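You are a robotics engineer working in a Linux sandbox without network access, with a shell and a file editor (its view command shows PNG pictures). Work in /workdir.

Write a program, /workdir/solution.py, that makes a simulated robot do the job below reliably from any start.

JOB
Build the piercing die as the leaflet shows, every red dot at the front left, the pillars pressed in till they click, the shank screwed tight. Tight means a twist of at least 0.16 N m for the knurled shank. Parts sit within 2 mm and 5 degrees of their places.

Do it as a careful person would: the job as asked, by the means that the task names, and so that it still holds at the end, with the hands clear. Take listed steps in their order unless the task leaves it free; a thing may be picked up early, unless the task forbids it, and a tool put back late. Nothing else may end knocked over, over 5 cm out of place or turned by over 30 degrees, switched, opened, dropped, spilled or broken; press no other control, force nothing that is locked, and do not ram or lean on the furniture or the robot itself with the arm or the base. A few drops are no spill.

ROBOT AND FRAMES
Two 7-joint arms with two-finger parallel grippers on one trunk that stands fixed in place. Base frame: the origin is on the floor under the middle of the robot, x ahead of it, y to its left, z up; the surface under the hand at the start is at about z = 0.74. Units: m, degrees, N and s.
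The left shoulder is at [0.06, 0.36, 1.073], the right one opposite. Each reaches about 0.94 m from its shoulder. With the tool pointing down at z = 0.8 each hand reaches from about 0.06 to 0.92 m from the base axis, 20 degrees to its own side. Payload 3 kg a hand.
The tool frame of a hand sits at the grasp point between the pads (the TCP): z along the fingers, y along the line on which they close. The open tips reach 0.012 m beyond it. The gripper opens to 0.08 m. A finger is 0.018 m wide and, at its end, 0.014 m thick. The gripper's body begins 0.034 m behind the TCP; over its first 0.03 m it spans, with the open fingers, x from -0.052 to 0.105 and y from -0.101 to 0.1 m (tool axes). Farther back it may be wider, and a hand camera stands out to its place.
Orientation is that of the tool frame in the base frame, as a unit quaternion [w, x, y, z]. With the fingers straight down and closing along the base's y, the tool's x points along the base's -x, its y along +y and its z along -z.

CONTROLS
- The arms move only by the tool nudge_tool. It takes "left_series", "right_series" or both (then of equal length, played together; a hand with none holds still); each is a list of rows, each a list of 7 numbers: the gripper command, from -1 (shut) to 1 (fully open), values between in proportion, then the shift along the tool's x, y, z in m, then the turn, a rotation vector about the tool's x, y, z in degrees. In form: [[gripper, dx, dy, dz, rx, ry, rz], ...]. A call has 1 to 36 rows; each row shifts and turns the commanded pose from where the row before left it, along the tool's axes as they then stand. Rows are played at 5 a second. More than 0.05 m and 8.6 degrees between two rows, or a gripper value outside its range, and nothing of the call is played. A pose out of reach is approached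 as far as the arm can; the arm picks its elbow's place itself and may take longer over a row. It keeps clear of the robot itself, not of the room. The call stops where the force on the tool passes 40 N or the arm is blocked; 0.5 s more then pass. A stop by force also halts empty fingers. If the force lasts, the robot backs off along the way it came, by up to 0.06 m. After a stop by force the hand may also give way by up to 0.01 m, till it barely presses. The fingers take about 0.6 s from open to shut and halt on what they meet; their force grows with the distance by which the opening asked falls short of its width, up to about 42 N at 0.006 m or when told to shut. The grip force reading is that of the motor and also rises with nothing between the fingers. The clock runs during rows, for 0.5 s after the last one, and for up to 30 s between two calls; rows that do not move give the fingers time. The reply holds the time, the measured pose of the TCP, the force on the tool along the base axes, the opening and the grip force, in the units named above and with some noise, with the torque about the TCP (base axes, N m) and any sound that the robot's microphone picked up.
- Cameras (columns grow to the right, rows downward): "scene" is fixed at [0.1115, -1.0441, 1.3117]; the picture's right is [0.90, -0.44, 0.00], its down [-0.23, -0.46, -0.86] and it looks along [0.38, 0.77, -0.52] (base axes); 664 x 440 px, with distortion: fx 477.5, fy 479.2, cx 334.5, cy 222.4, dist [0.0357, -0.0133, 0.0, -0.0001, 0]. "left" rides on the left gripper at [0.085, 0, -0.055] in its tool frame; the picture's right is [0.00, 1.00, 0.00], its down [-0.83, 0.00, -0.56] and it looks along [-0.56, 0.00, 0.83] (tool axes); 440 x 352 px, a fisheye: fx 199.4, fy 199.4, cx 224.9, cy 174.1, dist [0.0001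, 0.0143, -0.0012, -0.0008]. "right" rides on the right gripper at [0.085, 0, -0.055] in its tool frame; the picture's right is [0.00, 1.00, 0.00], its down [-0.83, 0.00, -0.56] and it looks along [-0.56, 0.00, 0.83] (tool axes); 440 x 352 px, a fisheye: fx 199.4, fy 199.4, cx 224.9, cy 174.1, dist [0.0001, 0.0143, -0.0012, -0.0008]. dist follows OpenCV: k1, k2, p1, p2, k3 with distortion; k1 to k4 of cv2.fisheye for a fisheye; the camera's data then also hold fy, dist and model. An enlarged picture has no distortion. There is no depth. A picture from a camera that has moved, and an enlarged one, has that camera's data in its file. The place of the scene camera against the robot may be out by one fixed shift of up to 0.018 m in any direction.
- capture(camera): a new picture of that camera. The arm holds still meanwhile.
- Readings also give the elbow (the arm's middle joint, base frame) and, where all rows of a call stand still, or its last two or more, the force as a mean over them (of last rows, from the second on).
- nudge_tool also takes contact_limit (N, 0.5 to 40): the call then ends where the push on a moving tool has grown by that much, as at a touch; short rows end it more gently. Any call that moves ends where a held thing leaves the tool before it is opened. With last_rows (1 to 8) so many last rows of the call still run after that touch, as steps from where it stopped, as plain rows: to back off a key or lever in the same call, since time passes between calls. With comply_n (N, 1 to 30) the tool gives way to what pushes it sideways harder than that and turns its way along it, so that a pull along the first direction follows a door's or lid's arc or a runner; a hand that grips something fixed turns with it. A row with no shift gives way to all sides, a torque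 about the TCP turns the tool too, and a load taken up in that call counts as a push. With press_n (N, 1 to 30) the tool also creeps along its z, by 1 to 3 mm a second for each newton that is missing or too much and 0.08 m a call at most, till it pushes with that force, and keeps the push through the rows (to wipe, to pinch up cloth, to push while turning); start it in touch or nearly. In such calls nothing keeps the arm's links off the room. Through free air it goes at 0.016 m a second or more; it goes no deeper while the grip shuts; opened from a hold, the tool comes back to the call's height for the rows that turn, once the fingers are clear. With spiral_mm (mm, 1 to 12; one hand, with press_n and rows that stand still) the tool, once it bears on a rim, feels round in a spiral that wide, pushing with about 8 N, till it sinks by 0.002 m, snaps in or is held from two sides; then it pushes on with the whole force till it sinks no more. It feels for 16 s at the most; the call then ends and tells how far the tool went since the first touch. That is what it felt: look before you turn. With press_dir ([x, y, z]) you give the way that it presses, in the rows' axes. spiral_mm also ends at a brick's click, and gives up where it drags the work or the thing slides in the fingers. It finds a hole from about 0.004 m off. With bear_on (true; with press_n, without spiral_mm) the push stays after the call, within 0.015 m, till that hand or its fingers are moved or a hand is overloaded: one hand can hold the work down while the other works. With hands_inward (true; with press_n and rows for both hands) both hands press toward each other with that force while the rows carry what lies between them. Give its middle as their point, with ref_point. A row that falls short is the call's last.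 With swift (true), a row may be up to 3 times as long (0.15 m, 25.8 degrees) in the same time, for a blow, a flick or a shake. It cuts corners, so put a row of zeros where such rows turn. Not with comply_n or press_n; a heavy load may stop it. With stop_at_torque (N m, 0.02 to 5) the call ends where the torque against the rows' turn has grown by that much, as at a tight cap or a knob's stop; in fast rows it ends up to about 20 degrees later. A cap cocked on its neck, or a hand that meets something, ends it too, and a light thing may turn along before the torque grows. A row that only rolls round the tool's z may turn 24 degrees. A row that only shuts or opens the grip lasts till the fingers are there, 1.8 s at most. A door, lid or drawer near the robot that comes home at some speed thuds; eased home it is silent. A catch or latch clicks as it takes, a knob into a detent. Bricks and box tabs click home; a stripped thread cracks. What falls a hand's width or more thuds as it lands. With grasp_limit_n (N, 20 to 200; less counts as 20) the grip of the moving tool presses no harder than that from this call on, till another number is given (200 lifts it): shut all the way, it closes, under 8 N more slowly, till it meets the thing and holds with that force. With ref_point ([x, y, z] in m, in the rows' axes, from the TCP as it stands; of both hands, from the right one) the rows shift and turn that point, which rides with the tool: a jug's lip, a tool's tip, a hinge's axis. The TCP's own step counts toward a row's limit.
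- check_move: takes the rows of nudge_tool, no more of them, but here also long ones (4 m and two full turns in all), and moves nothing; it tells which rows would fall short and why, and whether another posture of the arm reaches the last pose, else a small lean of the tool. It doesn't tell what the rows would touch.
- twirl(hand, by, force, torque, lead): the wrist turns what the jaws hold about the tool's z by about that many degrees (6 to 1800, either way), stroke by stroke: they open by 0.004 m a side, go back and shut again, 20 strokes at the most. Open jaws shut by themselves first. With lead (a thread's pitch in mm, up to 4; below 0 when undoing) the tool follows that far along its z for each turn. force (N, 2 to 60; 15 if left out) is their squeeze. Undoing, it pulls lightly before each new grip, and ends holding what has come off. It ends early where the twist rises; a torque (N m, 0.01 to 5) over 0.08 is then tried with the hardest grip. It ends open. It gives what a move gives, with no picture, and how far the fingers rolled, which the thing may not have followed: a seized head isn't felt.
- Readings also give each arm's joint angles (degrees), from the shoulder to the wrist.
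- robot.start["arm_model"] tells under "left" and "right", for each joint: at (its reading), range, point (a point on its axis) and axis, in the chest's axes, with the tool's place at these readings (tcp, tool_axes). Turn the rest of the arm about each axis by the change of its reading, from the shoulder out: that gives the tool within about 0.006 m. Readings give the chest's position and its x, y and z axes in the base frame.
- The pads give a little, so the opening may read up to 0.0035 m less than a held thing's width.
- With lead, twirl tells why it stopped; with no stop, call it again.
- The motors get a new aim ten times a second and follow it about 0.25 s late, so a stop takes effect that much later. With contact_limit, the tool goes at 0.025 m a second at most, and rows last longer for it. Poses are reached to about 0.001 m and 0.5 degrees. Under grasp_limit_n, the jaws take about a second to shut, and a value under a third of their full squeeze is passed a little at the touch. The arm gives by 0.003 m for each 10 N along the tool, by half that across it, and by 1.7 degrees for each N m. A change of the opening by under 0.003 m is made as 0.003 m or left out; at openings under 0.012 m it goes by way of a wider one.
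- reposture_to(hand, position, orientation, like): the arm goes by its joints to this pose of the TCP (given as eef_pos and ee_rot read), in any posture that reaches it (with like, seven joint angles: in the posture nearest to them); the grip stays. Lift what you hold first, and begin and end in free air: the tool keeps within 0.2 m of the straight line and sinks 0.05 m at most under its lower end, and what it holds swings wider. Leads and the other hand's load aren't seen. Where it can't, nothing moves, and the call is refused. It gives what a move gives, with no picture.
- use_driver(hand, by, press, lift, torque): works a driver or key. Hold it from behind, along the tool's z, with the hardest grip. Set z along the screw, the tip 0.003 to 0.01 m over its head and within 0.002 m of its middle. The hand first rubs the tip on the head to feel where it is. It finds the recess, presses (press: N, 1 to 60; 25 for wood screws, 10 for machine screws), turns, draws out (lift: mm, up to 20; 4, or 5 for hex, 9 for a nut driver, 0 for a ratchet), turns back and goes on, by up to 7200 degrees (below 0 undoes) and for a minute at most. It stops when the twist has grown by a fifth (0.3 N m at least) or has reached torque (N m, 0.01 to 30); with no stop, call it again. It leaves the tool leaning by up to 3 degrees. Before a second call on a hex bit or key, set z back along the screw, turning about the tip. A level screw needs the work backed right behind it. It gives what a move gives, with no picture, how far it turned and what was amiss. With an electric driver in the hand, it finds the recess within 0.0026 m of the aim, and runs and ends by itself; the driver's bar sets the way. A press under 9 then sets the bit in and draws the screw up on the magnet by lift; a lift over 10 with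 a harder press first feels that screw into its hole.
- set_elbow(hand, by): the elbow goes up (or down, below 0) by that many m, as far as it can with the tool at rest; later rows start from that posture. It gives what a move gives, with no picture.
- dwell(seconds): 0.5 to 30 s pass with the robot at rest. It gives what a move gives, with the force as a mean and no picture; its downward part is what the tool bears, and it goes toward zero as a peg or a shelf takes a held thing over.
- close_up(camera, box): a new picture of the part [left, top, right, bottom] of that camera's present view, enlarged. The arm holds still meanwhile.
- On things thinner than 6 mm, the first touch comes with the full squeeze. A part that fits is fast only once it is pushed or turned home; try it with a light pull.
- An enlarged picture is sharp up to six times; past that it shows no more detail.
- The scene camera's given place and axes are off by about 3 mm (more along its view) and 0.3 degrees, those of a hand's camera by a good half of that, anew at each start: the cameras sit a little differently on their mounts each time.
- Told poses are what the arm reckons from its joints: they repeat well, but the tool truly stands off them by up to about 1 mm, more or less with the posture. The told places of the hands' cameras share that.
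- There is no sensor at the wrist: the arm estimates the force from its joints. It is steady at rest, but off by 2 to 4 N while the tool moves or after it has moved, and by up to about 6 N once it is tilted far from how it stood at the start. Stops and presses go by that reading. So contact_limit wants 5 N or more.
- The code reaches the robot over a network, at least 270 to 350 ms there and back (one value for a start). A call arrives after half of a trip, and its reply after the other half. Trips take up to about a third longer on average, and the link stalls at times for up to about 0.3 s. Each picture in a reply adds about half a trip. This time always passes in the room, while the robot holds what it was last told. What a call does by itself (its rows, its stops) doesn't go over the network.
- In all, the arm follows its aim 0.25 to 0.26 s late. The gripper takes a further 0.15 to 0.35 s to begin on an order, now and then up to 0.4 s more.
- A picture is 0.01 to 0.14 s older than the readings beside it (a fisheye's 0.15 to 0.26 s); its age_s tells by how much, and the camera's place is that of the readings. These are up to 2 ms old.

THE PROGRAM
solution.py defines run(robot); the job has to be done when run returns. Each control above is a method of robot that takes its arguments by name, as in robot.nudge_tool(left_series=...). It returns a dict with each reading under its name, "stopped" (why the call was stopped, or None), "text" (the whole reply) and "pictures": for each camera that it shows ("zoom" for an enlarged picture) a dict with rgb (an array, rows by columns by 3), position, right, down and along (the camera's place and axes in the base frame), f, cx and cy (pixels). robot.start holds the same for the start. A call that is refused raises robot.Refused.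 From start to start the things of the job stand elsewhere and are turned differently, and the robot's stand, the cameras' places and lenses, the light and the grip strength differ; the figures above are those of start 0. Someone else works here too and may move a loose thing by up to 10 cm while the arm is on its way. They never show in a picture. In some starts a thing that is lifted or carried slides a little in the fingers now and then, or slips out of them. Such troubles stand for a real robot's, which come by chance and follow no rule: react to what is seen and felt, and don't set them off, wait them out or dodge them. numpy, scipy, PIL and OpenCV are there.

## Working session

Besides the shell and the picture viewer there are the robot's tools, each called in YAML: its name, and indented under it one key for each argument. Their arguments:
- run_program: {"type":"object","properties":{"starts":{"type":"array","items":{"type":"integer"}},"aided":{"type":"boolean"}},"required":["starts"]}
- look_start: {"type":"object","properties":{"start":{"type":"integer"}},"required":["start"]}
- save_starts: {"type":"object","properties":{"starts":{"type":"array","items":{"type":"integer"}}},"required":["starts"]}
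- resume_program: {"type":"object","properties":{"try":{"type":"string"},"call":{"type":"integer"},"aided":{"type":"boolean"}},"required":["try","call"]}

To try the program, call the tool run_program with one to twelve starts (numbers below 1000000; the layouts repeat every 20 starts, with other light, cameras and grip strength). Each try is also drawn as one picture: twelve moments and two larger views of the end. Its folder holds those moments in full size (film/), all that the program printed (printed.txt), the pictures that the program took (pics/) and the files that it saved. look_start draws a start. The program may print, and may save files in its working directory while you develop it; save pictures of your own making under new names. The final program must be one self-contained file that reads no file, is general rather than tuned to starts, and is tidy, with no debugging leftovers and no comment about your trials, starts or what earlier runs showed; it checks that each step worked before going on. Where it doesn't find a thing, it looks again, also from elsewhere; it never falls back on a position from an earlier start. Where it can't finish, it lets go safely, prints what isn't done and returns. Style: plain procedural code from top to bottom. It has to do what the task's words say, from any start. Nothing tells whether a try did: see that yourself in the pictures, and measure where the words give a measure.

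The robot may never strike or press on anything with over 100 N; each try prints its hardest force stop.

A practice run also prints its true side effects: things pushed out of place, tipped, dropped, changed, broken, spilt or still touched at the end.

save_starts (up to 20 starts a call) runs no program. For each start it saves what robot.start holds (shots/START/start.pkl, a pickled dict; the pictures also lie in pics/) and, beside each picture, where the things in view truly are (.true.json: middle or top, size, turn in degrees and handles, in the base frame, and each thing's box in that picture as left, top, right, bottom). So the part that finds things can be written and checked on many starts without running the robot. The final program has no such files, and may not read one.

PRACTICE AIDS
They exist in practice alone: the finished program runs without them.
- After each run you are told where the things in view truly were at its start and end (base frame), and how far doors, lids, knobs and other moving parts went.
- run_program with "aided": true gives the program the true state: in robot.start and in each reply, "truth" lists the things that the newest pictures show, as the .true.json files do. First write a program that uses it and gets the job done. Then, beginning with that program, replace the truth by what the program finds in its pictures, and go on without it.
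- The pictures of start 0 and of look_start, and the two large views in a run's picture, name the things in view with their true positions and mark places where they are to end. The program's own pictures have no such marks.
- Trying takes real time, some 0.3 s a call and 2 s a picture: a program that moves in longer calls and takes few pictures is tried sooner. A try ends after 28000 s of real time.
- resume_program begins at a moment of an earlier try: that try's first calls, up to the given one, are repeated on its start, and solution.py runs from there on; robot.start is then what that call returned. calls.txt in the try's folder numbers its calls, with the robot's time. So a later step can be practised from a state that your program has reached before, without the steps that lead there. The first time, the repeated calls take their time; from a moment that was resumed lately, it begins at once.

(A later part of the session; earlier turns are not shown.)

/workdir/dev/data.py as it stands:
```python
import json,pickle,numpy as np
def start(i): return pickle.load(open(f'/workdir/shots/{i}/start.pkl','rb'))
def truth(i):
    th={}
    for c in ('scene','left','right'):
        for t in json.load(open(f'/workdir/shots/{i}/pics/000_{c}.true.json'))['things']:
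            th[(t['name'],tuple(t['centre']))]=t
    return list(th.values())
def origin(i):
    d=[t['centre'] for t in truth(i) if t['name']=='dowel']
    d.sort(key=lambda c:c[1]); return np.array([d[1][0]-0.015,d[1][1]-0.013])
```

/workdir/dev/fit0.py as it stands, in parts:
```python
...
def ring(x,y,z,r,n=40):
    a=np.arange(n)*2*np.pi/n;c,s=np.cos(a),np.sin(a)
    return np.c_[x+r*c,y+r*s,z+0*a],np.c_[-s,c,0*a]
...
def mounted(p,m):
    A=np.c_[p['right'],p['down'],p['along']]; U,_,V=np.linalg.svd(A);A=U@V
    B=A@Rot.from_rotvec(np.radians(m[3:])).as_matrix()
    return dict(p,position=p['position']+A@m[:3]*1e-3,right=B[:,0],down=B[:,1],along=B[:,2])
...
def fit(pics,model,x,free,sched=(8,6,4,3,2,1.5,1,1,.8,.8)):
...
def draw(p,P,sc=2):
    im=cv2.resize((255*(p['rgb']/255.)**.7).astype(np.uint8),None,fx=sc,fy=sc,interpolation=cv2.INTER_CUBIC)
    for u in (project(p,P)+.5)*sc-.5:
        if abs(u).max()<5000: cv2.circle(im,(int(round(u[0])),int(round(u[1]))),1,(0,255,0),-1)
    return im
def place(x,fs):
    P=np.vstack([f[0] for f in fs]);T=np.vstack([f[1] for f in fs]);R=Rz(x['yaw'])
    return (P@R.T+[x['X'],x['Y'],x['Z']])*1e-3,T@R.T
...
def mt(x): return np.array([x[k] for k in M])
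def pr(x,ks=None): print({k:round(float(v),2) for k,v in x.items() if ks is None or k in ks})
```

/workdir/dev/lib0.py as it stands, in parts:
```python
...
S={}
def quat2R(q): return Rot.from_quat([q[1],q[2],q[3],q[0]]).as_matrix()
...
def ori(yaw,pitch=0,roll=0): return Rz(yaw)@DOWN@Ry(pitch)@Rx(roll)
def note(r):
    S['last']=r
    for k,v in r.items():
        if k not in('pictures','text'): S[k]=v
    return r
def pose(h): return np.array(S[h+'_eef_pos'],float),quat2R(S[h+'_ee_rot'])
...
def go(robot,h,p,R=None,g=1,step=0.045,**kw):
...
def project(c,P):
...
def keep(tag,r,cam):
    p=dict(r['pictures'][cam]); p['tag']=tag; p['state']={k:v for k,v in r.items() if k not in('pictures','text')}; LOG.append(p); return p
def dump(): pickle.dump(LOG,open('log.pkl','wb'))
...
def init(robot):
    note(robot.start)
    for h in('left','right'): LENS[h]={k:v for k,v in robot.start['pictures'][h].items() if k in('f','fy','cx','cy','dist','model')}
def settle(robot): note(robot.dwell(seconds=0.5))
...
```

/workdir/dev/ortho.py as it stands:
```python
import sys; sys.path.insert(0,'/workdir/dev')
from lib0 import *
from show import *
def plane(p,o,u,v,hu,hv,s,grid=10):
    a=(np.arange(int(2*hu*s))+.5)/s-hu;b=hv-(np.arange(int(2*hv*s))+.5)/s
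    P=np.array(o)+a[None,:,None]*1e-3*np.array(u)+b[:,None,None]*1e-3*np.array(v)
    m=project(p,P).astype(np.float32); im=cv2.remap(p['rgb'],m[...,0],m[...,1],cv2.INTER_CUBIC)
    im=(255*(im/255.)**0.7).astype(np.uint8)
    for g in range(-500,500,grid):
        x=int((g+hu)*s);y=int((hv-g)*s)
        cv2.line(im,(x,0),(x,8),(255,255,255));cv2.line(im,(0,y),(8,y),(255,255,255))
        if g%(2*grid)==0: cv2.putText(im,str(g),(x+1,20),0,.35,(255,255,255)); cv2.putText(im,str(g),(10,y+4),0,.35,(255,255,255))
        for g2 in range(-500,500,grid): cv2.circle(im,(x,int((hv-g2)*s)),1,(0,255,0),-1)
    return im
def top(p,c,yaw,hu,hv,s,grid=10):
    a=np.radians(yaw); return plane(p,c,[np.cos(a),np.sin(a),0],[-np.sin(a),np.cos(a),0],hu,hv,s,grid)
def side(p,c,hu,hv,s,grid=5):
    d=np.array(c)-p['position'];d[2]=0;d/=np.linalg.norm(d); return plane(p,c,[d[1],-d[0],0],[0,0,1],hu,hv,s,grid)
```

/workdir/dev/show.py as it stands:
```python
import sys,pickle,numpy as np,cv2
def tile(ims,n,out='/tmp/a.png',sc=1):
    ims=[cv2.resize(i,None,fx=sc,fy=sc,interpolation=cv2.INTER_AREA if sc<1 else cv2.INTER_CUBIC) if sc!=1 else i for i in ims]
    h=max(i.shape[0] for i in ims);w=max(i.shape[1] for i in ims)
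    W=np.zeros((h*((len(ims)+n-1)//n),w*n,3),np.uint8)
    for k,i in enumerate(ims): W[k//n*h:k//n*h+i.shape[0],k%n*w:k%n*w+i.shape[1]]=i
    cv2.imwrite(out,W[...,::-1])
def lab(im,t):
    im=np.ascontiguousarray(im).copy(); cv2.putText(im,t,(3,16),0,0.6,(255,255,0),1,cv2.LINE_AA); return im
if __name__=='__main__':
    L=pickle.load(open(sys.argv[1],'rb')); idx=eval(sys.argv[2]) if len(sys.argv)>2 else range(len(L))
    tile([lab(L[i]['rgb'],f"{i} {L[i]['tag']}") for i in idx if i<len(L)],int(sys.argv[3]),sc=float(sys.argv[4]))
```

View /tmp/b.png

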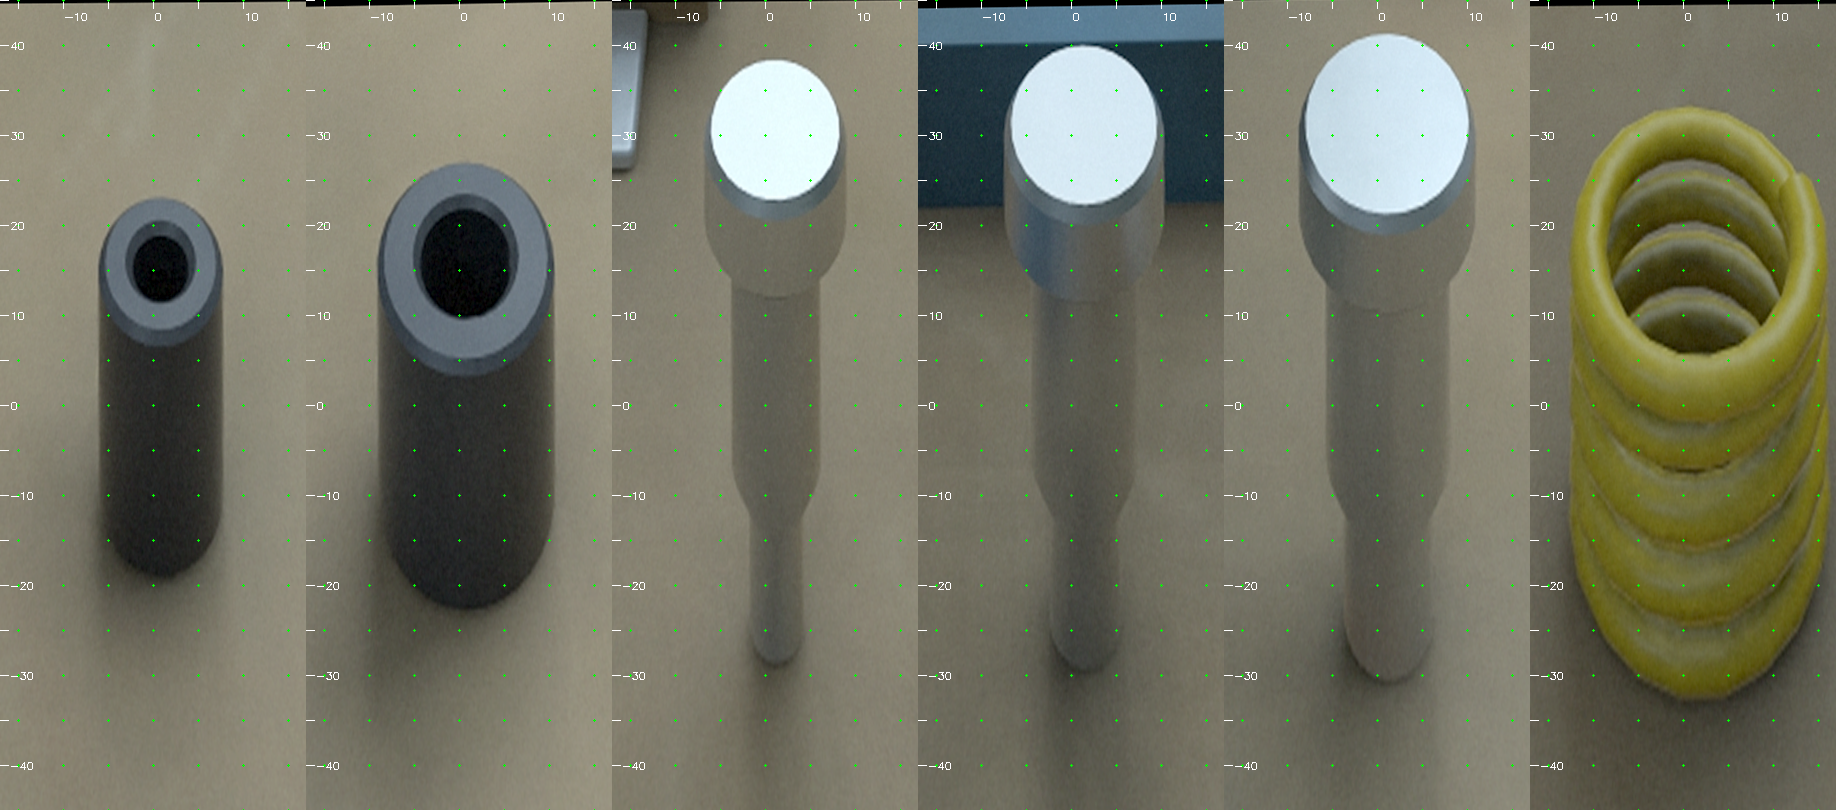

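```bash
cd /workdir/dev; cat > m3.py <<'E'
from fit0 import *
L=pickle.load(open('/workdir/runs/004_start0/log.pkl','rb'))
mR=dict(zip(M,[2.38,2.59,1.82,.34,-.24,.2]))
def tri(obs):
    A=[];b=[]
    for p,(u,v) in obs:
        d=p['along']+p['right']*(u-p['cx'])/p['f']+p['down']*(v-p['cy'])/p['f'];d/=np.linalg.norm(d);Q=np.eye(3)-np.outer(d,d);A.append(Q);b.append(Q@p['position'])
    return np.linalg.lstsq(np.vstack(A),np.hstack(b),rcond=None)[0]*1000
def disc(idx,c,rs,m,name):
    pics=[L[i] for i in idx]
    x=dict(X=c[0],Y=c[1],Z=c[2],yaw=0,**m,**{f'r{j}':r for j,(r,z) in enumerate(rs)})
    def model(x,i): return (mounted(pics[i],mt(x)),*place(x,[ring(0,0,z,x[f'r{j}']) for j,(r,z) in enumerate(rs)]))
    f=dict(X=5,Y=5,Z=5);x,st=fit(pics,model,x,f,(10,8,6,4,3,2,2))
    f.update({f'r{j}':1 for j in range(len(rs))});x,st=fit(pics,model,x,f,(3,2,2,1.5,1,1,1));print(name,st.T.round(2).tolist());pr(x,f)
    return [draw(*model(x,i)[:2],sc=1) for i in range(len(pics))]
def blob(i,thr=150):
    g=L[i]['rgb'][...,2];n,l,s,c=cv2.connectedComponentsWithStats((g>thr).astype(np.uint8));return [(tuple(c[k].round(1)),s[k,4]) for k in range(1,n) if s[k,4]>80]
for i in(57,61,65): print(i,blob(i,120))
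m0={k:0 for k in M}
ims=[]
ims+=disc([58,62,66],[564,11.5,790],[(5,0)],m0,'dowel')
ims+=disc([33,34],[388,-337.5,767],[(6.2,0),(4.2,0)],mR,'bs')
ims+=disc([35,36],[343,-348.5,767],[(7.7,0),(5.2,0)],mR,'bm')
ims+=disc([37,38],[322,-560.5,767],[(9.2,0),(6.2,0)],mR,'bl')
ims+=disc([39,40],[599,-691.5,797],[(7.2,0)],mR,'ps')
ims+=disc([41,42],[519,-389.5,797],[(8.2,0)],mR,'pm')
ims+=disc([43,44],[323,-262.5,797],[(9.2,0)],mR,'pl')
ims+=disc([47,48],[393,-58.5,771],[(14.2,0),(10.3,0)],mR,'collar')
ims+=disc([29,32],[566,-598,812],[(13,0)],mR,'shank')
ims+=disc([57,61,65],[564,66,872],[(7,0)],m0,'pillar')
tile(ims,8,sc=.55)
tile([side(L[65],[0.564,0.066,0.81],17,80,6,5),side(L[66],[0.564,0.0115,0.78],17,30,6,5),side(mounted(L[29],mt(mR)),[0.566,-0.598,0.79],30,70,6,5),side(mounted(L[48],mt(mR)),[0.393,-0.0585,0.755],20,40,6,5),plane(L[63],[0.542,0.04,0.76],[0,-1,0],[0,0,1],30,30,6,5)],5,'/tmp/b.png')
E
python3 m3.py; cd ..; cat > dev/e3.py <<'E'
def run(robot):
    init(robot)
    h='right'
    go(robot,h,[0.45,-0.3,0.9],ori(90)); 
    def show(t): 
        p,R=pose(h); print(t,(p-p0)*1000,np.degrees(Rot.from_matrix(R@R0.T).as_rotvec()).round(2),S[h+'_force'],S['time'])
    p0,R0=np.array([0.45,-0.3,0.9]),ori(90)
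    show('arrived')
    for i in range(3): settle(robot); show('dwell')
    for i in range(2): note(robot.nudge_tool(right_series=[[1,0,0,0,0,0,0]])); show('zero')
    for d in (0.0003,0.0003,0.0003,-0.0003,-0.0003,-0.0003,0.001,-0.001): note(robot.nudge_tool(right_series=[[1,0,d,0,0,0,0]])); show('dy %g'%d)
    for d in (0.03,-0.03,0.03,-0.03): 
        note(robot.nudge_tool(right_series=[[1,0,0,d/2,0,0,0]]*2)); show('dz %g'%d)
    for d in (0.1,-0.1,0.1,-0.1): 
        note(robot.nudge_tool(right_series=[[1,0,d/4,0,0,0,0]]*4)); show('dy %g'%d); settle(robot); show('  dwell')
    for d in (0.1,-0.1,0.1,-0.1): 
        note(robot.nudge_tool(right_series=[[1,d/4,0,0,0,0,0]]*4+[[1,0,0,0,0,0,0]]*4)); show('dx %g'%d)
    for d in (0.2,-0.2,0.2,-0.2): 
        note(robot.nudge_tool(right_series=[[1,0,0,0,0,0,d]])); show('rz %g'%d)
    for g in (0,-0.5,-0.6,-0.7,-0.8,-1,0.5):
        note(robot.nudge_tool(right_series=[[g,0,0,0,0,0,0]])); print(g,S['right_width'],S['right_grip_force'],S['time']); 
        if g in(0,-1,-0.5): r=robot.close_up(camera='right',box=[150,200,300,300]); keep('fingers',r,'zoom')['state']=dict(S,last=None)
    # leaflet
    go(robot,h,[0.5,-0.25,1.06],ori(0)); settle(robot); keep('all',robot.close_up(camera='right',box=[80,60,370,290]),'zoom')
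    go(robot,h,[0.42,-0.3,1.06],ori(0,20)); settle(robot); keep('all',robot.close_up(camera='right',box=[80,60,370,290]),'zoom')
    go(robot,h,[0.65,-0.4,1.1],ori(45)); settle(robot); keep('all',robot.close_up(camera='right',box=[80,60,370,290]),'zoom')
    dump()
E
cat dev/lib0.py dev/e3.py > solution.py
```

```text
57 [((np.float64(327.8), np.float64(172.2)), np.int32(1269)), ((np.float64(15.3), np.float64(193.0)), np.int32(479)), ((np.float64(155.5), np.float64(253.1)), np.int32(1618)), ((np.float64(335.2), np.float64(253.4)), np.int32(1614))]
61 [((np.float64(217.2), np.float64(37.2)), np.int32(2425)), ((np.float64(217.5), np.float64(101.2)), np.int32(2274)), ((np.float64(218.1), np.float64(300.1)), np.int32(1265)), ((np.float64(218.5), np.float64(369.1)), np.int32(266)), ((np.float64(395.5), np.float64(430.1)), np.int32(1035))]
65 [((np.float64(344.4), np.float64(50.9)), np.int32(812)), ((np.float64(7.0), np.float64(118.4)), np.int32(280))]
dowel [[0.53, 0.96, 0.35], [0.75, 0.23, 0.66]]
{'X': 564.2, 'Y': 11.93, 'Z': 789.99, 'r0': 5.0}
bs [[0.85, 0.32], [0.2, 0.64]]
{'X': 387.85, 'Y': -336.79, 'Z': 767.6, 'r0': 6.18, 'r1': 3.92}
bm [[0.81, 0.71], [0.18, 0.14]]
{'X': 342.71, 'Y': -347.15, 'Z': 764.41, 'r0': 7.71, 'r1': 5.18}
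bl [[0.83, 0.34], [0.19, 0.65]]
{'X': 321.82, 'Y': -559.12, 'Z': 767.52, 'r0': 9.2, 'r1': 5.9}
ps [[0.85, 0.12], [0.13, 0.88]]
{'X': 599.17, 'Y': -690.15, 'Z': 796.92, 'r0': 7.19}
pm [[0.13, 0.95], [0.82, 0.21]]
{'X': 518.56, 'Y': -387.72, 'Z': 796.96, 'r0': 8.21}
pl [[0.13, 0.94], [0.8, 0.18]]
{'X': 322.12, 'Y': -261.32, 'Z': 798.0, 'r0': 9.16}
collar [[0.16, 0.87], [0.75, 0.19]]
{'X': 392.27, 'Y': -55.67, 'Z': 769.32, 'r0': 14.37, 'r1': 10.29}
shank [[0.76, 0.85], [0.33, 0.33]]
{'X': 565.05, 'Y': -596.94, 'Z': 815.11, 'r0': 13.12}
pillar [[0.58, 0.87, 0.53], [0.72, 0.51, 0.38]]
{'X': 564.52, 'Y': 66.52, 'Z': 876.57, 'r0': 7.02}
```

run_program:
  starts: [0]

```text
start 0: the program ran to its end; ended at 74 s after 53 calls; force stops 0; side effects: none; picture: runs/005_start0/film.png
truly, at the start (base frame, m): dowel middle [0.565, 0.013, 0.775], turned -90.0 degrees; stop collar middle [0.423, 0.256, 0.755], turned 135.0 degrees; pillar spring middle [0.63, -0.477, 0.756], turned -127.0 degrees; dowel middle [0.565, -0.033, 0.775], turned -90.0 degrees; stop collar middle [0.392, -0.059, 0.755], turned 1.0 degrees; pillar spring middle [0.43, -0.678, 0.756], turned 24.0 degrees; small die button middle [0.387, -0.338, 0.753], turned -46.0 degrees; small punch middle [0.598, -0.692, 0.768], turned -162.0 degrees; medium die button middle [0.342, -0.349, 0.753], turned 123.0 degrees; medium punch middle [0.518, -0.39, 0.768], turned 0.0 degrees; large die button middle [0.321, -0.561, 0.753], turned -2.0 degrees; large punch middle [0.322, -0.263, 0.768], turned -40.0 degrees; die block middle [0.376, -0.145, 0.748], turned -164.0 degrees; stripper plate middle [0.377, 0.058, 0.744], turned 139.0 degrees; punch plate middle [0.385, -0.494, 0.745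], turned -85.0 degrees; upper die shoe middle [0.462, -0.488, 0.756], turned -90.0 degrees
truly, at the end (base frame, m): dowel middle [0.565, 0.013, 0.775], turned -90.0 degrees; stop collar middle [0.423, 0.256, 0.755], turned 135.0 degrees; pillar spring middle [0.63, -0.477, 0.756], turned -127.0 degrees; dowel middle [0.565, -0.033, 0.775], turned -90.0 degrees; stop collar middle [0.392, -0.059, 0.755], turned 1.0 degrees; pillar spring middle [0.43, -0.678, 0.756], turned 24.0 degrees; small die button middle [0.387, -0.338, 0.753], turned -46.0 degrees; small punch middle [0.598, -0.692, 0.768], turned -162.0 degrees; medium die button middle [0.342, -0.349, 0.753], turned 123.0 degrees; medium punch middle [0.518, -0.39, 0.768], turned 0.0 degrees; large die button middle [0.321, -0.561, 0.753], turned -2.0 degrees; large punch middle [0.322, -0.263, 0.768], turned -40.0 degrees; die block middle [0.376, -0.145, 0.748], turned -164.0 degrees; stripper plate middle [0.377, 0.058, 0.744], turned 139.0 degrees; punch plate middle [0.385, -0.494, 0.745], turned -85.0 degrees; upper die shoe middle [0.462, -0.488, 0.756], turned -90.0 degrees
 0.3 -0.6] [-0.32  0.    0.  ] [-0.5, -0.4, 0.5] 9.3
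dy 0.0003 [ 0.   0.3 -0.6] [-0.32  0.    0.  ] [-0.5, -0.4, 0.5] 10.4
dy 0.0003 [ 0.   0.3 -0.6] [-0.32  0.    0.  ] [-0.4, -0.4, 0.4] 11.4
dy 0.0003 [ 0.   0.3 -0.6] [-0.32  0.    0.  ] [-0.5, -0.4, 0.4] 12.5
dy -0.0003 [ 0.   0.3 -0.6] [-0.32  0.    0.  ] [-0.4, -0.3, 0.4] 13.6
dy -0.0003 [ 0.   0.3 -0.6] [-0.32  0.    0.  ] [-0.5, -0.3, 0.4] 14.6
dy -0.0003 [ 0.   0.3 -0.6] [-0.32  0.    0.  ] [-0.5, -0.3, 0.4] 15.7
dy 0.001 [ 0.   0.3 -0.6] [-0.32  0.    0.  ] [-0.4, -0.3, 0.5] 16.7
dy -0.001 [ 0.   0.3 -0.6] [-0.32  0.    0.  ] [-0.5, -0.4, 0.5] 17.8
dz 0.03 [  0.2   0.5 -30.2] [-0.32  0.    0.  ] [-0.5, -0.6, 0.9] 19.1
dz -0.03 [0.3 0.4 0.3] [-0.24 -0.08  0.  ] [0.3, -1.6, 0.2] 20.3
dz 0.03 [  0.1   0.3 -30.1] [-0.32  0.    0.  ] [-0.2, -1.1, 0.9] 21.6
dz -0.03 [-0.3  0.5 -0.1] [-0.32  0.    0.  ] [-0.5, 0.0, 1.0] 22.8
dy 0.1 [-100.1    0.1   -0.1] [-0.08 -0.08  0.  ] [-0.9, -1.4, 1.1] 25.0
  dwell [-100.3    0.5   -0.2] [-0.   -0.16  0.  ] [-1.4, -1.5, 0.4] 26.3
dy -0.1 [ 0.3 -0.1  0. ] [0. 0. 0.] [-0.7, -1.3, 1.5] 28.0
  dwell [ 0.3  0.  -0.1] [-0.   -0.16 -0.08] [-0.7, -1.1, 1.3] 29.3
dy 0.1 [-100.1    0.3   -0.6] [-0.08 -0.24  0.  ] [0.2, -1.3, 1.6] 31.0
  dwell [-99.7   0.3  -0.5] [-0.   -0.16  0.  ] [0.0, -1.2, 1.6] 32.4
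dy -0.1 [-0.2  0.5 -0.1] [0. 0. 0.] [-0.1, 0.1, 1.4] 34.0
  dwell [0.  0.1 0. ] [-0.   -0.16 -0.08] [-0.3, -0.6, 1.4] 35.4
dx 0.1 [ -0.8 -99.8   0.4] [-0.   -0.16  0.  ] [-0.6, -1.6, -0.2] 37.8
dx -0.1 [-0.1  0.3  0. ] [-0.   -0.16  0.  ] [-0.4, -0.4, 0.2] 40.3
dx 0.1 [ -0.5 -99.6  -0.2] [-0.   -0.16  0.  ] [-1.0, 0.0, 0.5] 42.8
dx -0.1 [-0.4  0.1  0.1] [-0.   -0.16  0.  ] [-0.4, 0.0, 1.0] 45.2
rz 0.2 [-0.4  0.1  0.1] [-0.   -0.16  0.  ] [-0.3, 0.0, 0.9] 46.3
rz -0.2 [-0.4  0.1  0.1] [-0.   -0.16  0.  ] [-0.4, 0.0, 0.9] 47.4
rz 0.2 [-0.4  0.1  0.1] [-0.   -0.16  0.  ] [-0.4, 0.1, 0.9] 48.4
rz -0.2 [-0.4  0.1  0.1] [-0.   -0.16  0.  ] [-0.3, 0.0, 0.9] 49.5
0 0.04 0.1 50.9
-0.5 0.02 0.0 52.9
-0.6 0.016 0.0 55.0
-0.7 0.012 0.1 56.6
-0.8 0.008 0.2 58.2
-1 0.0 33.0 59.4
0.5 0.0604 0.1 61.4
go right [ 0.5  -0.25  1.06] err mm [ 0.5 -0.2 -0.2] deg [ 0.1146 -0.2292 -0.3438] None t 64.6 real 1.5 [] F [-0.3, -1.1, 1.3] w 0.08
go right [ 0.42 -0.3   1.06] err mm [ 0.2 -0.2  1.3] deg [0.1328 0.2816 0.093 ] None t 68.2 real 0.9 [] F [0.0, -0.6, 0.7] w 0.08
go right [ 0.65 -0.4   1.1 ] err mm [ 1.   0.1 -0.7] deg [-0.1935  0.1678  0.0282] None t 72.2 real 1.1 [] F [-1.8, -0.5, 0.0] w 0.08
```

```bash
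cd /workdir; D=$(ls -d runs/* | tail -1); echo $D; cut -c1-110 $D/printed.txt | head -32
```

```text
runs/005_start0
go right [ 0.45 -0.3   0.9 ] err mm [ 0.   0.4 -0.9] deg [-0.2431 -0.081   0.3242] None t 3.1 real 1.5 [] F [-
arrived [ 0.   0.4 -0.9] [-0.24 -0.08  0.32] [-0.3, -0.2, 0.4] 3.1
dwell [ 0.   0.3 -0.6] [-0.32  0.    0.  ] [-0.5, -0.3, 0.5] 4.5
dwell [ 0.   0.3 -0.6] [-0.32  0.    0.  ] [-0.5, -0.3, 0.4] 5.8
dwell [ 0.   0.3 -0.6] [-0.32  0.    0.  ] [-0.5, -0.3, 0.5] 7.2
zero [ 0.   0.3 -0.6] [-0.32  0.    0.  ] [-0.5, -0.3, 0.5] 8.2
zero [ 0.   0.3 -0.6] [-0.32  0.    0.  ] [-0.5, -0.4, 0.5] 9.3
dy 0.0003 [ 0.   0.3 -0.6] [-0.32  0.    0.  ] [-0.5, -0.4, 0.5] 10.4
dy 0.0003 [ 0.   0.3 -0.6] [-0.32  0.    0.  ] [-0.4, -0.4, 0.4] 11.4
dy 0.0003 [ 0.   0.3 -0.6] [-0.32  0.    0.  ] [-0.5, -0.4, 0.4] 12.5
dy -0.0003 [ 0.   0.3 -0.6] [-0.32  0.    0.  ] [-0.4, -0.3, 0.4] 13.6
dy -0.0003 [ 0.   0.3 -0.6] [-0.32  0.    0.  ] [-0.5, -0.3, 0.4] 14.6
dy -0.0003 [ 0.   0.3 -0.6] [-0.32  0.    0.  ] [-0.5, -0.3, 0.4] 15.7
dy 0.001 [ 0.   0.3 -0.6] [-0.32  0.    0.  ] [-0.4, -0.3, 0.5] 16.7
dy -0.001 [ 0.   0.3 -0.6] [-0.32  0.    0.  ] [-0.5, -0.4, 0.5] 17.8
dz 0.03 [  0.2   0.5 -30.2] [-0.32  0.    0.  ] [-0.5, -0.6, 0.9] 19.1
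dz -0.03 [0.3 0.4 0.3] [-0.24 -0.08  0.  ] [0.3, -1.6, 0.2] 20.3
dz 0.03 [  0.1   0.3 -30.1] [-0.32  0.    0.  ] [-0.2, -1.1, 0.9] 21.6
dz -0.03 [-0.3  0.5 -0.1] [-0.32  0.    0.  ] [-0.5, 0.0, 1.0] 22.8
dy 0.1 [-100.1    0.1   -0.1] [-0.08 -0.08  0.  ] [-0.9, -1.4, 1.1] 25.0
  dwell [-100.3    0.5   -0.2] [-0.   -0.16  0.  ] [-1.4, -1.5, 0.4] 26.3
dy -0.1 [ 0.3 -0.1  0. ] [0. 0. 0.] [-0.7, -1.3, 1.5] 28.0
  dwell [ 0.3  0.  -0.1] [-0.   -0.16 -0.08] [-0.7, -1.1, 1.3] 29.3
dy 0.1 [-100.1    0.3   -0.6] [-0.08 -0.24  0.  ] [0.2, -1.3, 1.6] 31.0
  dwell [-99.7   0.3  -0.5] [-0.   -0.16  0.  ] [0.0, -1.2, 1.6] 32.4
dy -0.1 [-0.2  0.5 -0.1] [0. 0. 0.] [-0.1, 0.1, 1.4] 34.0
  dwell [0.  0.1 0. ] [-0.   -0.16 -0.08] [-0.3, -0.6, 1.4] 35.4
dx 0.1 [ -0.8 -99.8   0.4] [-0.   -0.16  0.  ] [-0.6, -1.6, -0.2] 37.8
dx -0.1 [-0.1  0.3  0. ] [-0.   -0.16  0.  ] [-0.4, -0.4, 0.2] 40.3
dx 0.1 [ -0.5 -99.6  -0.2] [-0.   -0.16  0.  ] [-1.0, 0.0, 0.5] 42.8
dx -0.1 [-0.4  0.1  0.1] [-0.   -0.16  0.  ] [-0.4, 0.0, 1.0] 45.2
rz 0.2 [-0.4  0.1  0.1] [-0.   -0.16  0.  ] [-0.3, 0.0, 0.9] 46.3
```

View /tmp/b.png

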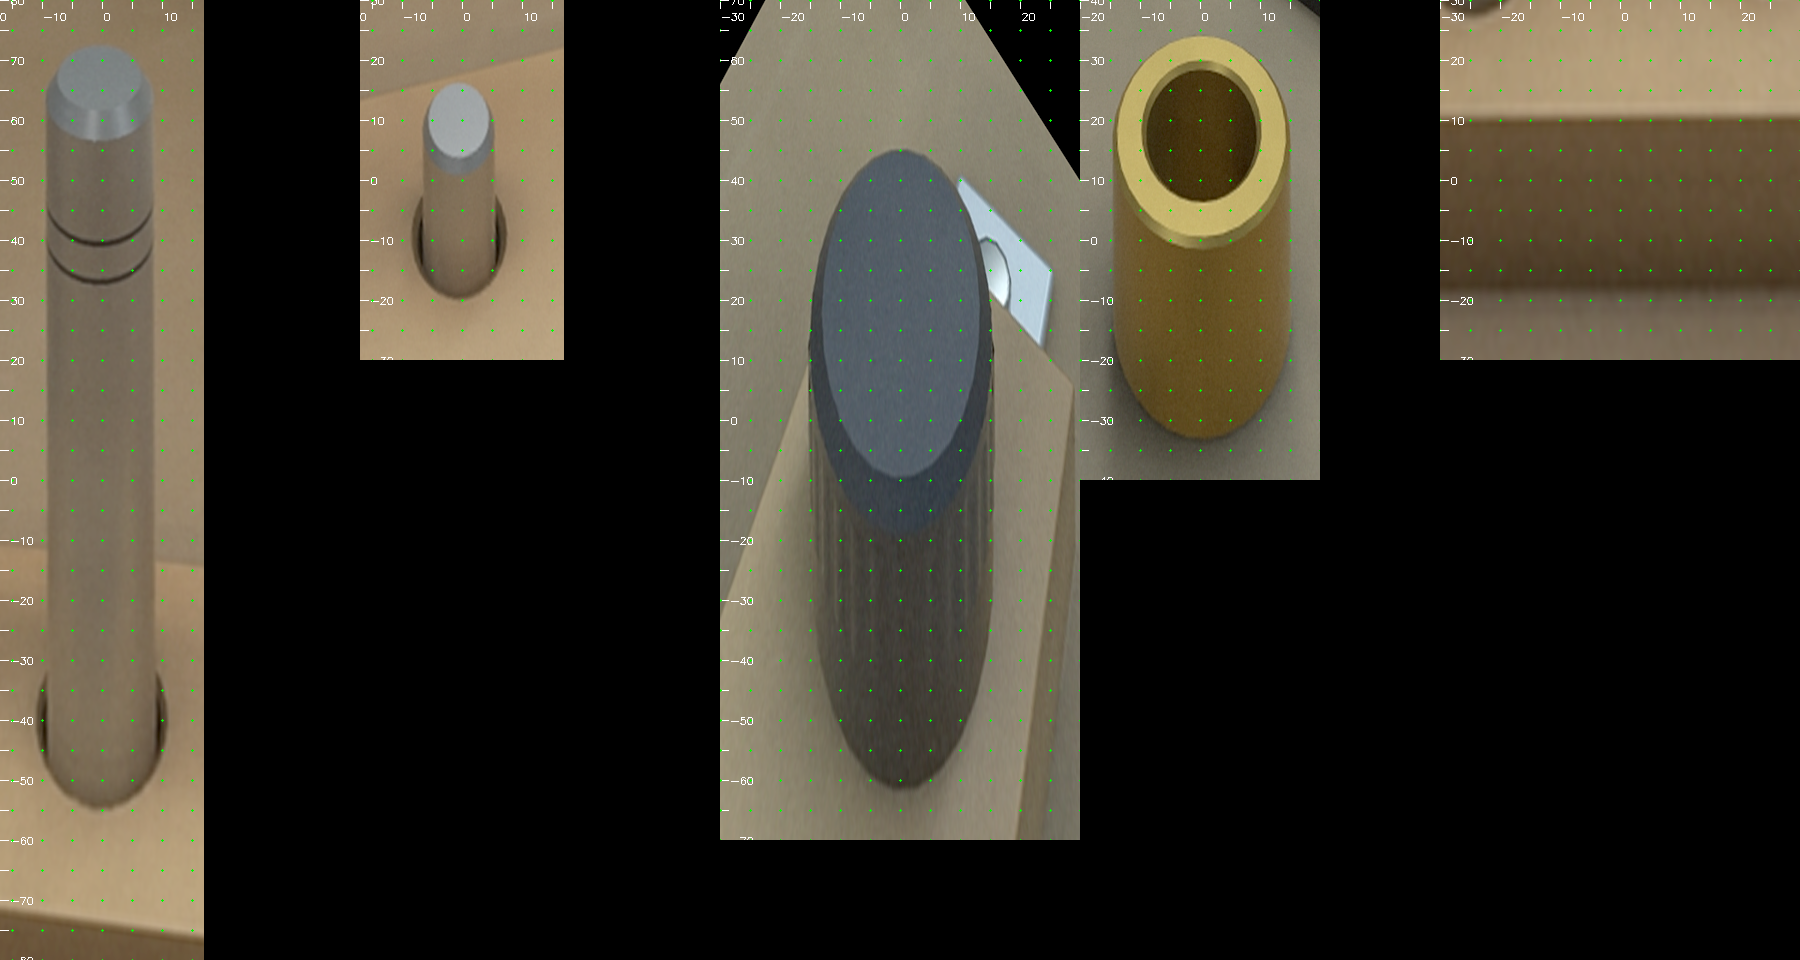

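```bash
cd /workdir; python3 dev/show.py runs/005_start0/log.pkl "range(6)" 3 1.4
```

```text
(no output)
```

View /tmp/a.png

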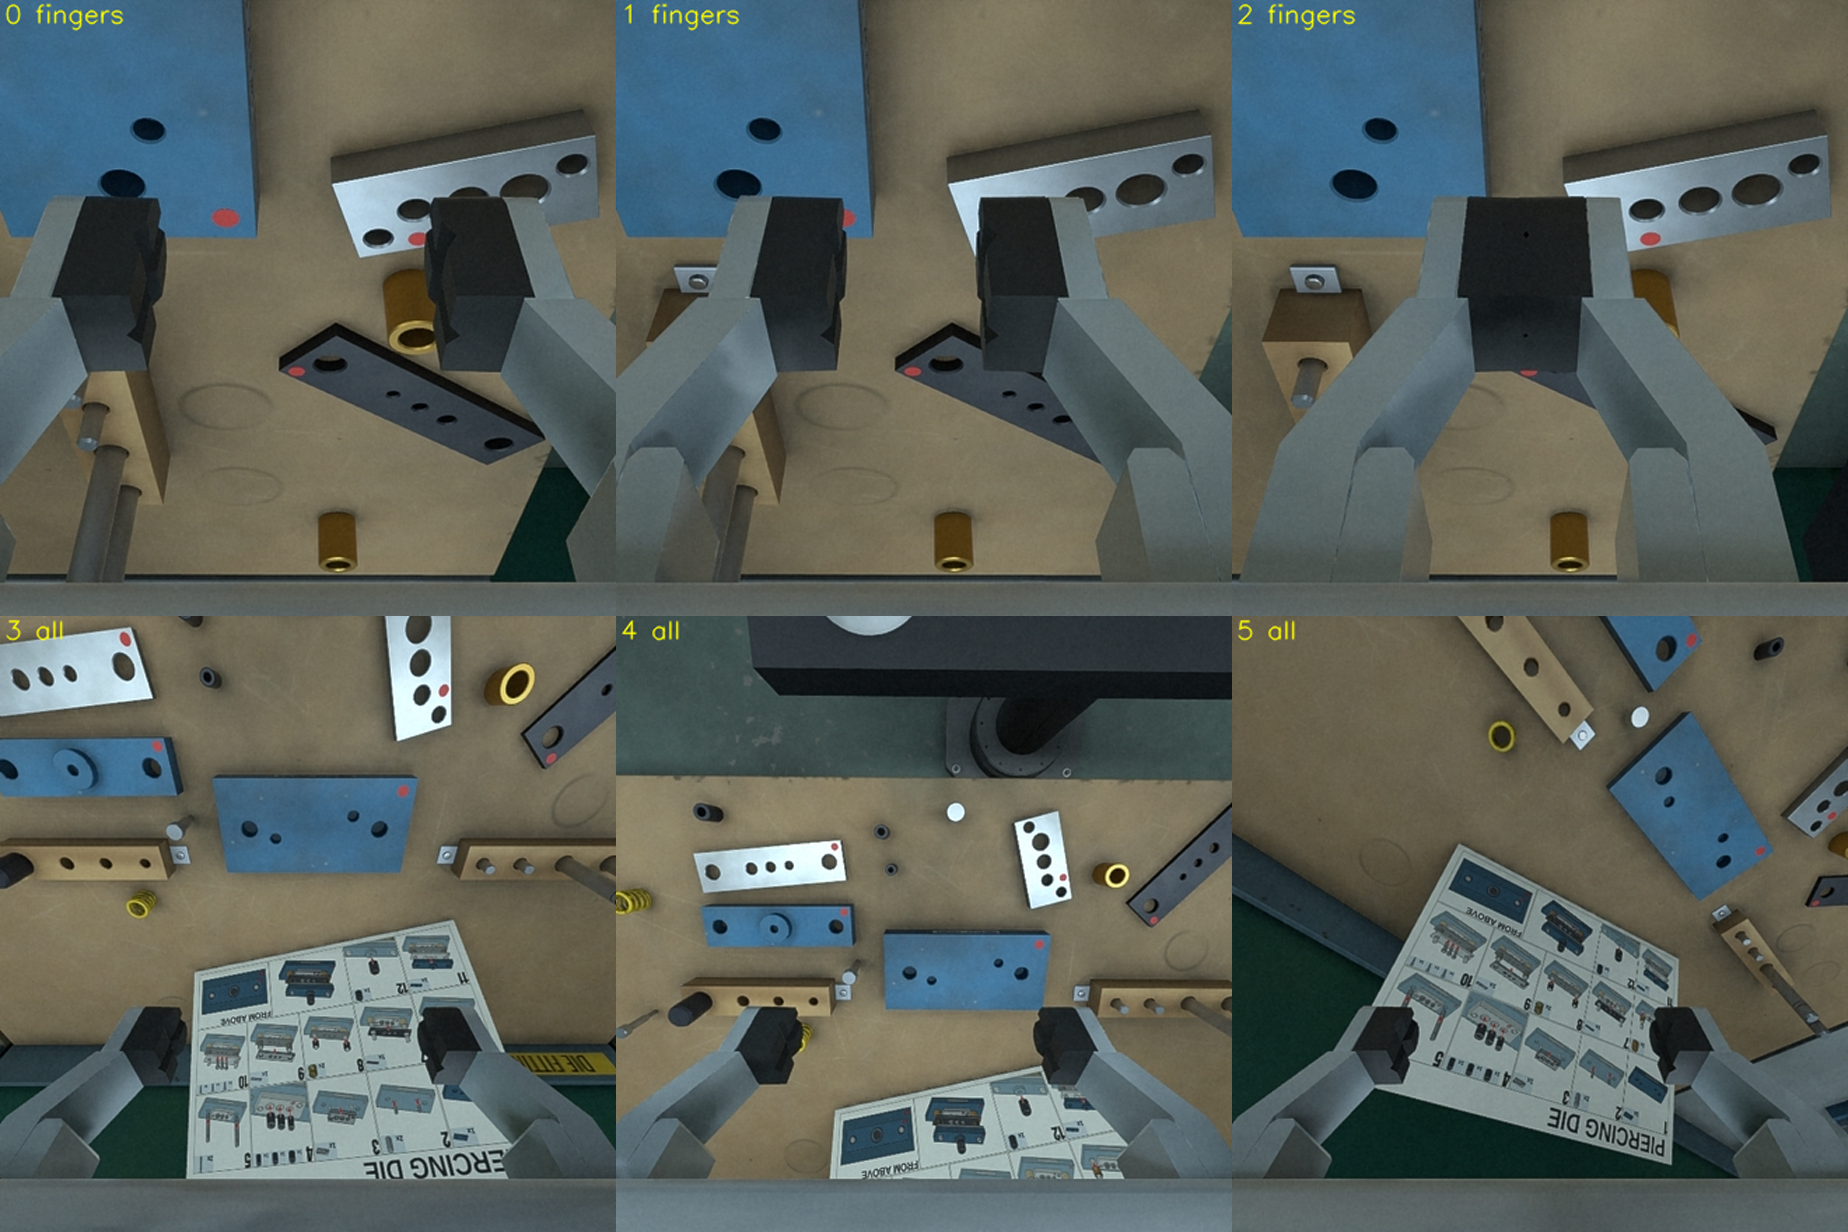

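```bash
cd /workdir/dev; cat > m4.py <<'E'
from fit0 import *
from data import *
L=pickle.load(open('/workdir/runs/003_start0/log.pkl','rb'))[8:]
def boxedges(lo,hi):
    c=np.array([[[lo,hi][i][0],[lo,hi][j][1],[lo,hi][k][2]] for i in(0,1) for j in(0,1) for k in(0,1)],float)
    return [(c[a],c[b]) for a in range(8) for b in range(a) if bin(a^b).count('1')==1]
B=[((-10,40,-8),(10,55,12)),((-11,40,-36),(11,66,-8)),((-10,-55,-8),(10,-40,12)),((-11,-66,-36),(11,-40,-8)),((-24,-102,-60),(24,101,-34)),((-32,-104,-125),(32,101,-60)),((-53,-18,-100),(-30,18,-50)),((72,-14,-84),(110,14,-46)),((30,-6,-110),(85,6,-72)),((-45,-45,-250),(45,45,-105))]
ims=[]
for p in (L[1],L[3],L[4],L[0]):
    s=p['state'];t=np.array(s['right_eef_pos']);R=quat2R(s['right_ee_rot'])
    im=cv2.resize(p['rgb'],None,fx=1.5,fy=1.5)
    for lo,hi in B:
        for a,b in boxedges(lo,hi):
            u=project(p,np.array([a,b])@R.T*1e-3+t+[-0.002,0.004,-0.001])*1.5; cv2.line(im,tuple(u[0].astype(int).tolist()),tuple(u[1].astype(int).tolist()),(255,0,0),1,cv2.LINE_AA)
    ims.append(im)
tile(ims,2)
L=pickle.load(open('/workdir/runs/005_start0/log.pkl','rb'))
def ray(p,u,v):
    d=p['along']+p['right']*(u-p['cx'])/p['f']+p['down']*(v-p['cy'])/p['f'];return d/np.linalg.norm(d)
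def tri(obs):
    A=[];b=[]
    for p,(u,v) in obs:
        d=ray(p,u,v);Q=np.eye(3)-np.outer(d,d);A.append(Q);b.append(Q@p['position'])
    return np.linalg.lstsq(np.vstack(A),np.hstack(b),rcond=None)[0]*1000
sc=start(0)['pictures']['scene']
def und(u,v):
    K=np.array([[sc['f'],0,sc['cx']],[0,sc['fy'],sc['cy']],[0,0,1]]);q=cv2.undistortPoints(np.array([[[u,v]]],float),K,sc['dist'])[0,0];return q[0]*sc['f']+sc['cx'],q[1]*sc['f']+sc['cy']
f=lambda u,v,i,j:((u-616*i)/1.4,(v-616*j)/1.4)
print(tri([(L[5],f(1458,843,2,1)),(L[3],f(196,971,0,1)),(sc,und(494,244))]))
print(tri([(L[3],f(453,920,0,1)),(sc,und(358,177))]))
print(tri([(L[5],f(1672,1165,2,1)),(start(0)['pictures']['scene'],und(396,67))]))
# leaflet + shoe corners in the bench frame for every start
W=[]
for i in range(20):
    o=origin(i);p=start(i)['pictures']['scene']
    W.append(lab(top(p,[o[0]+0.08,o[1]-0.2,0.74],-90,480,330,0.4,100),str(i)))
tile(W,5,'/tmp/b.png')
E
python3 m4.py
```

```text
[ 772.3762 -439.2302  751.1448]
[664.5437 -40.3185 758.6745]
[ 831.1745   52.1564 1000.108 ]
```

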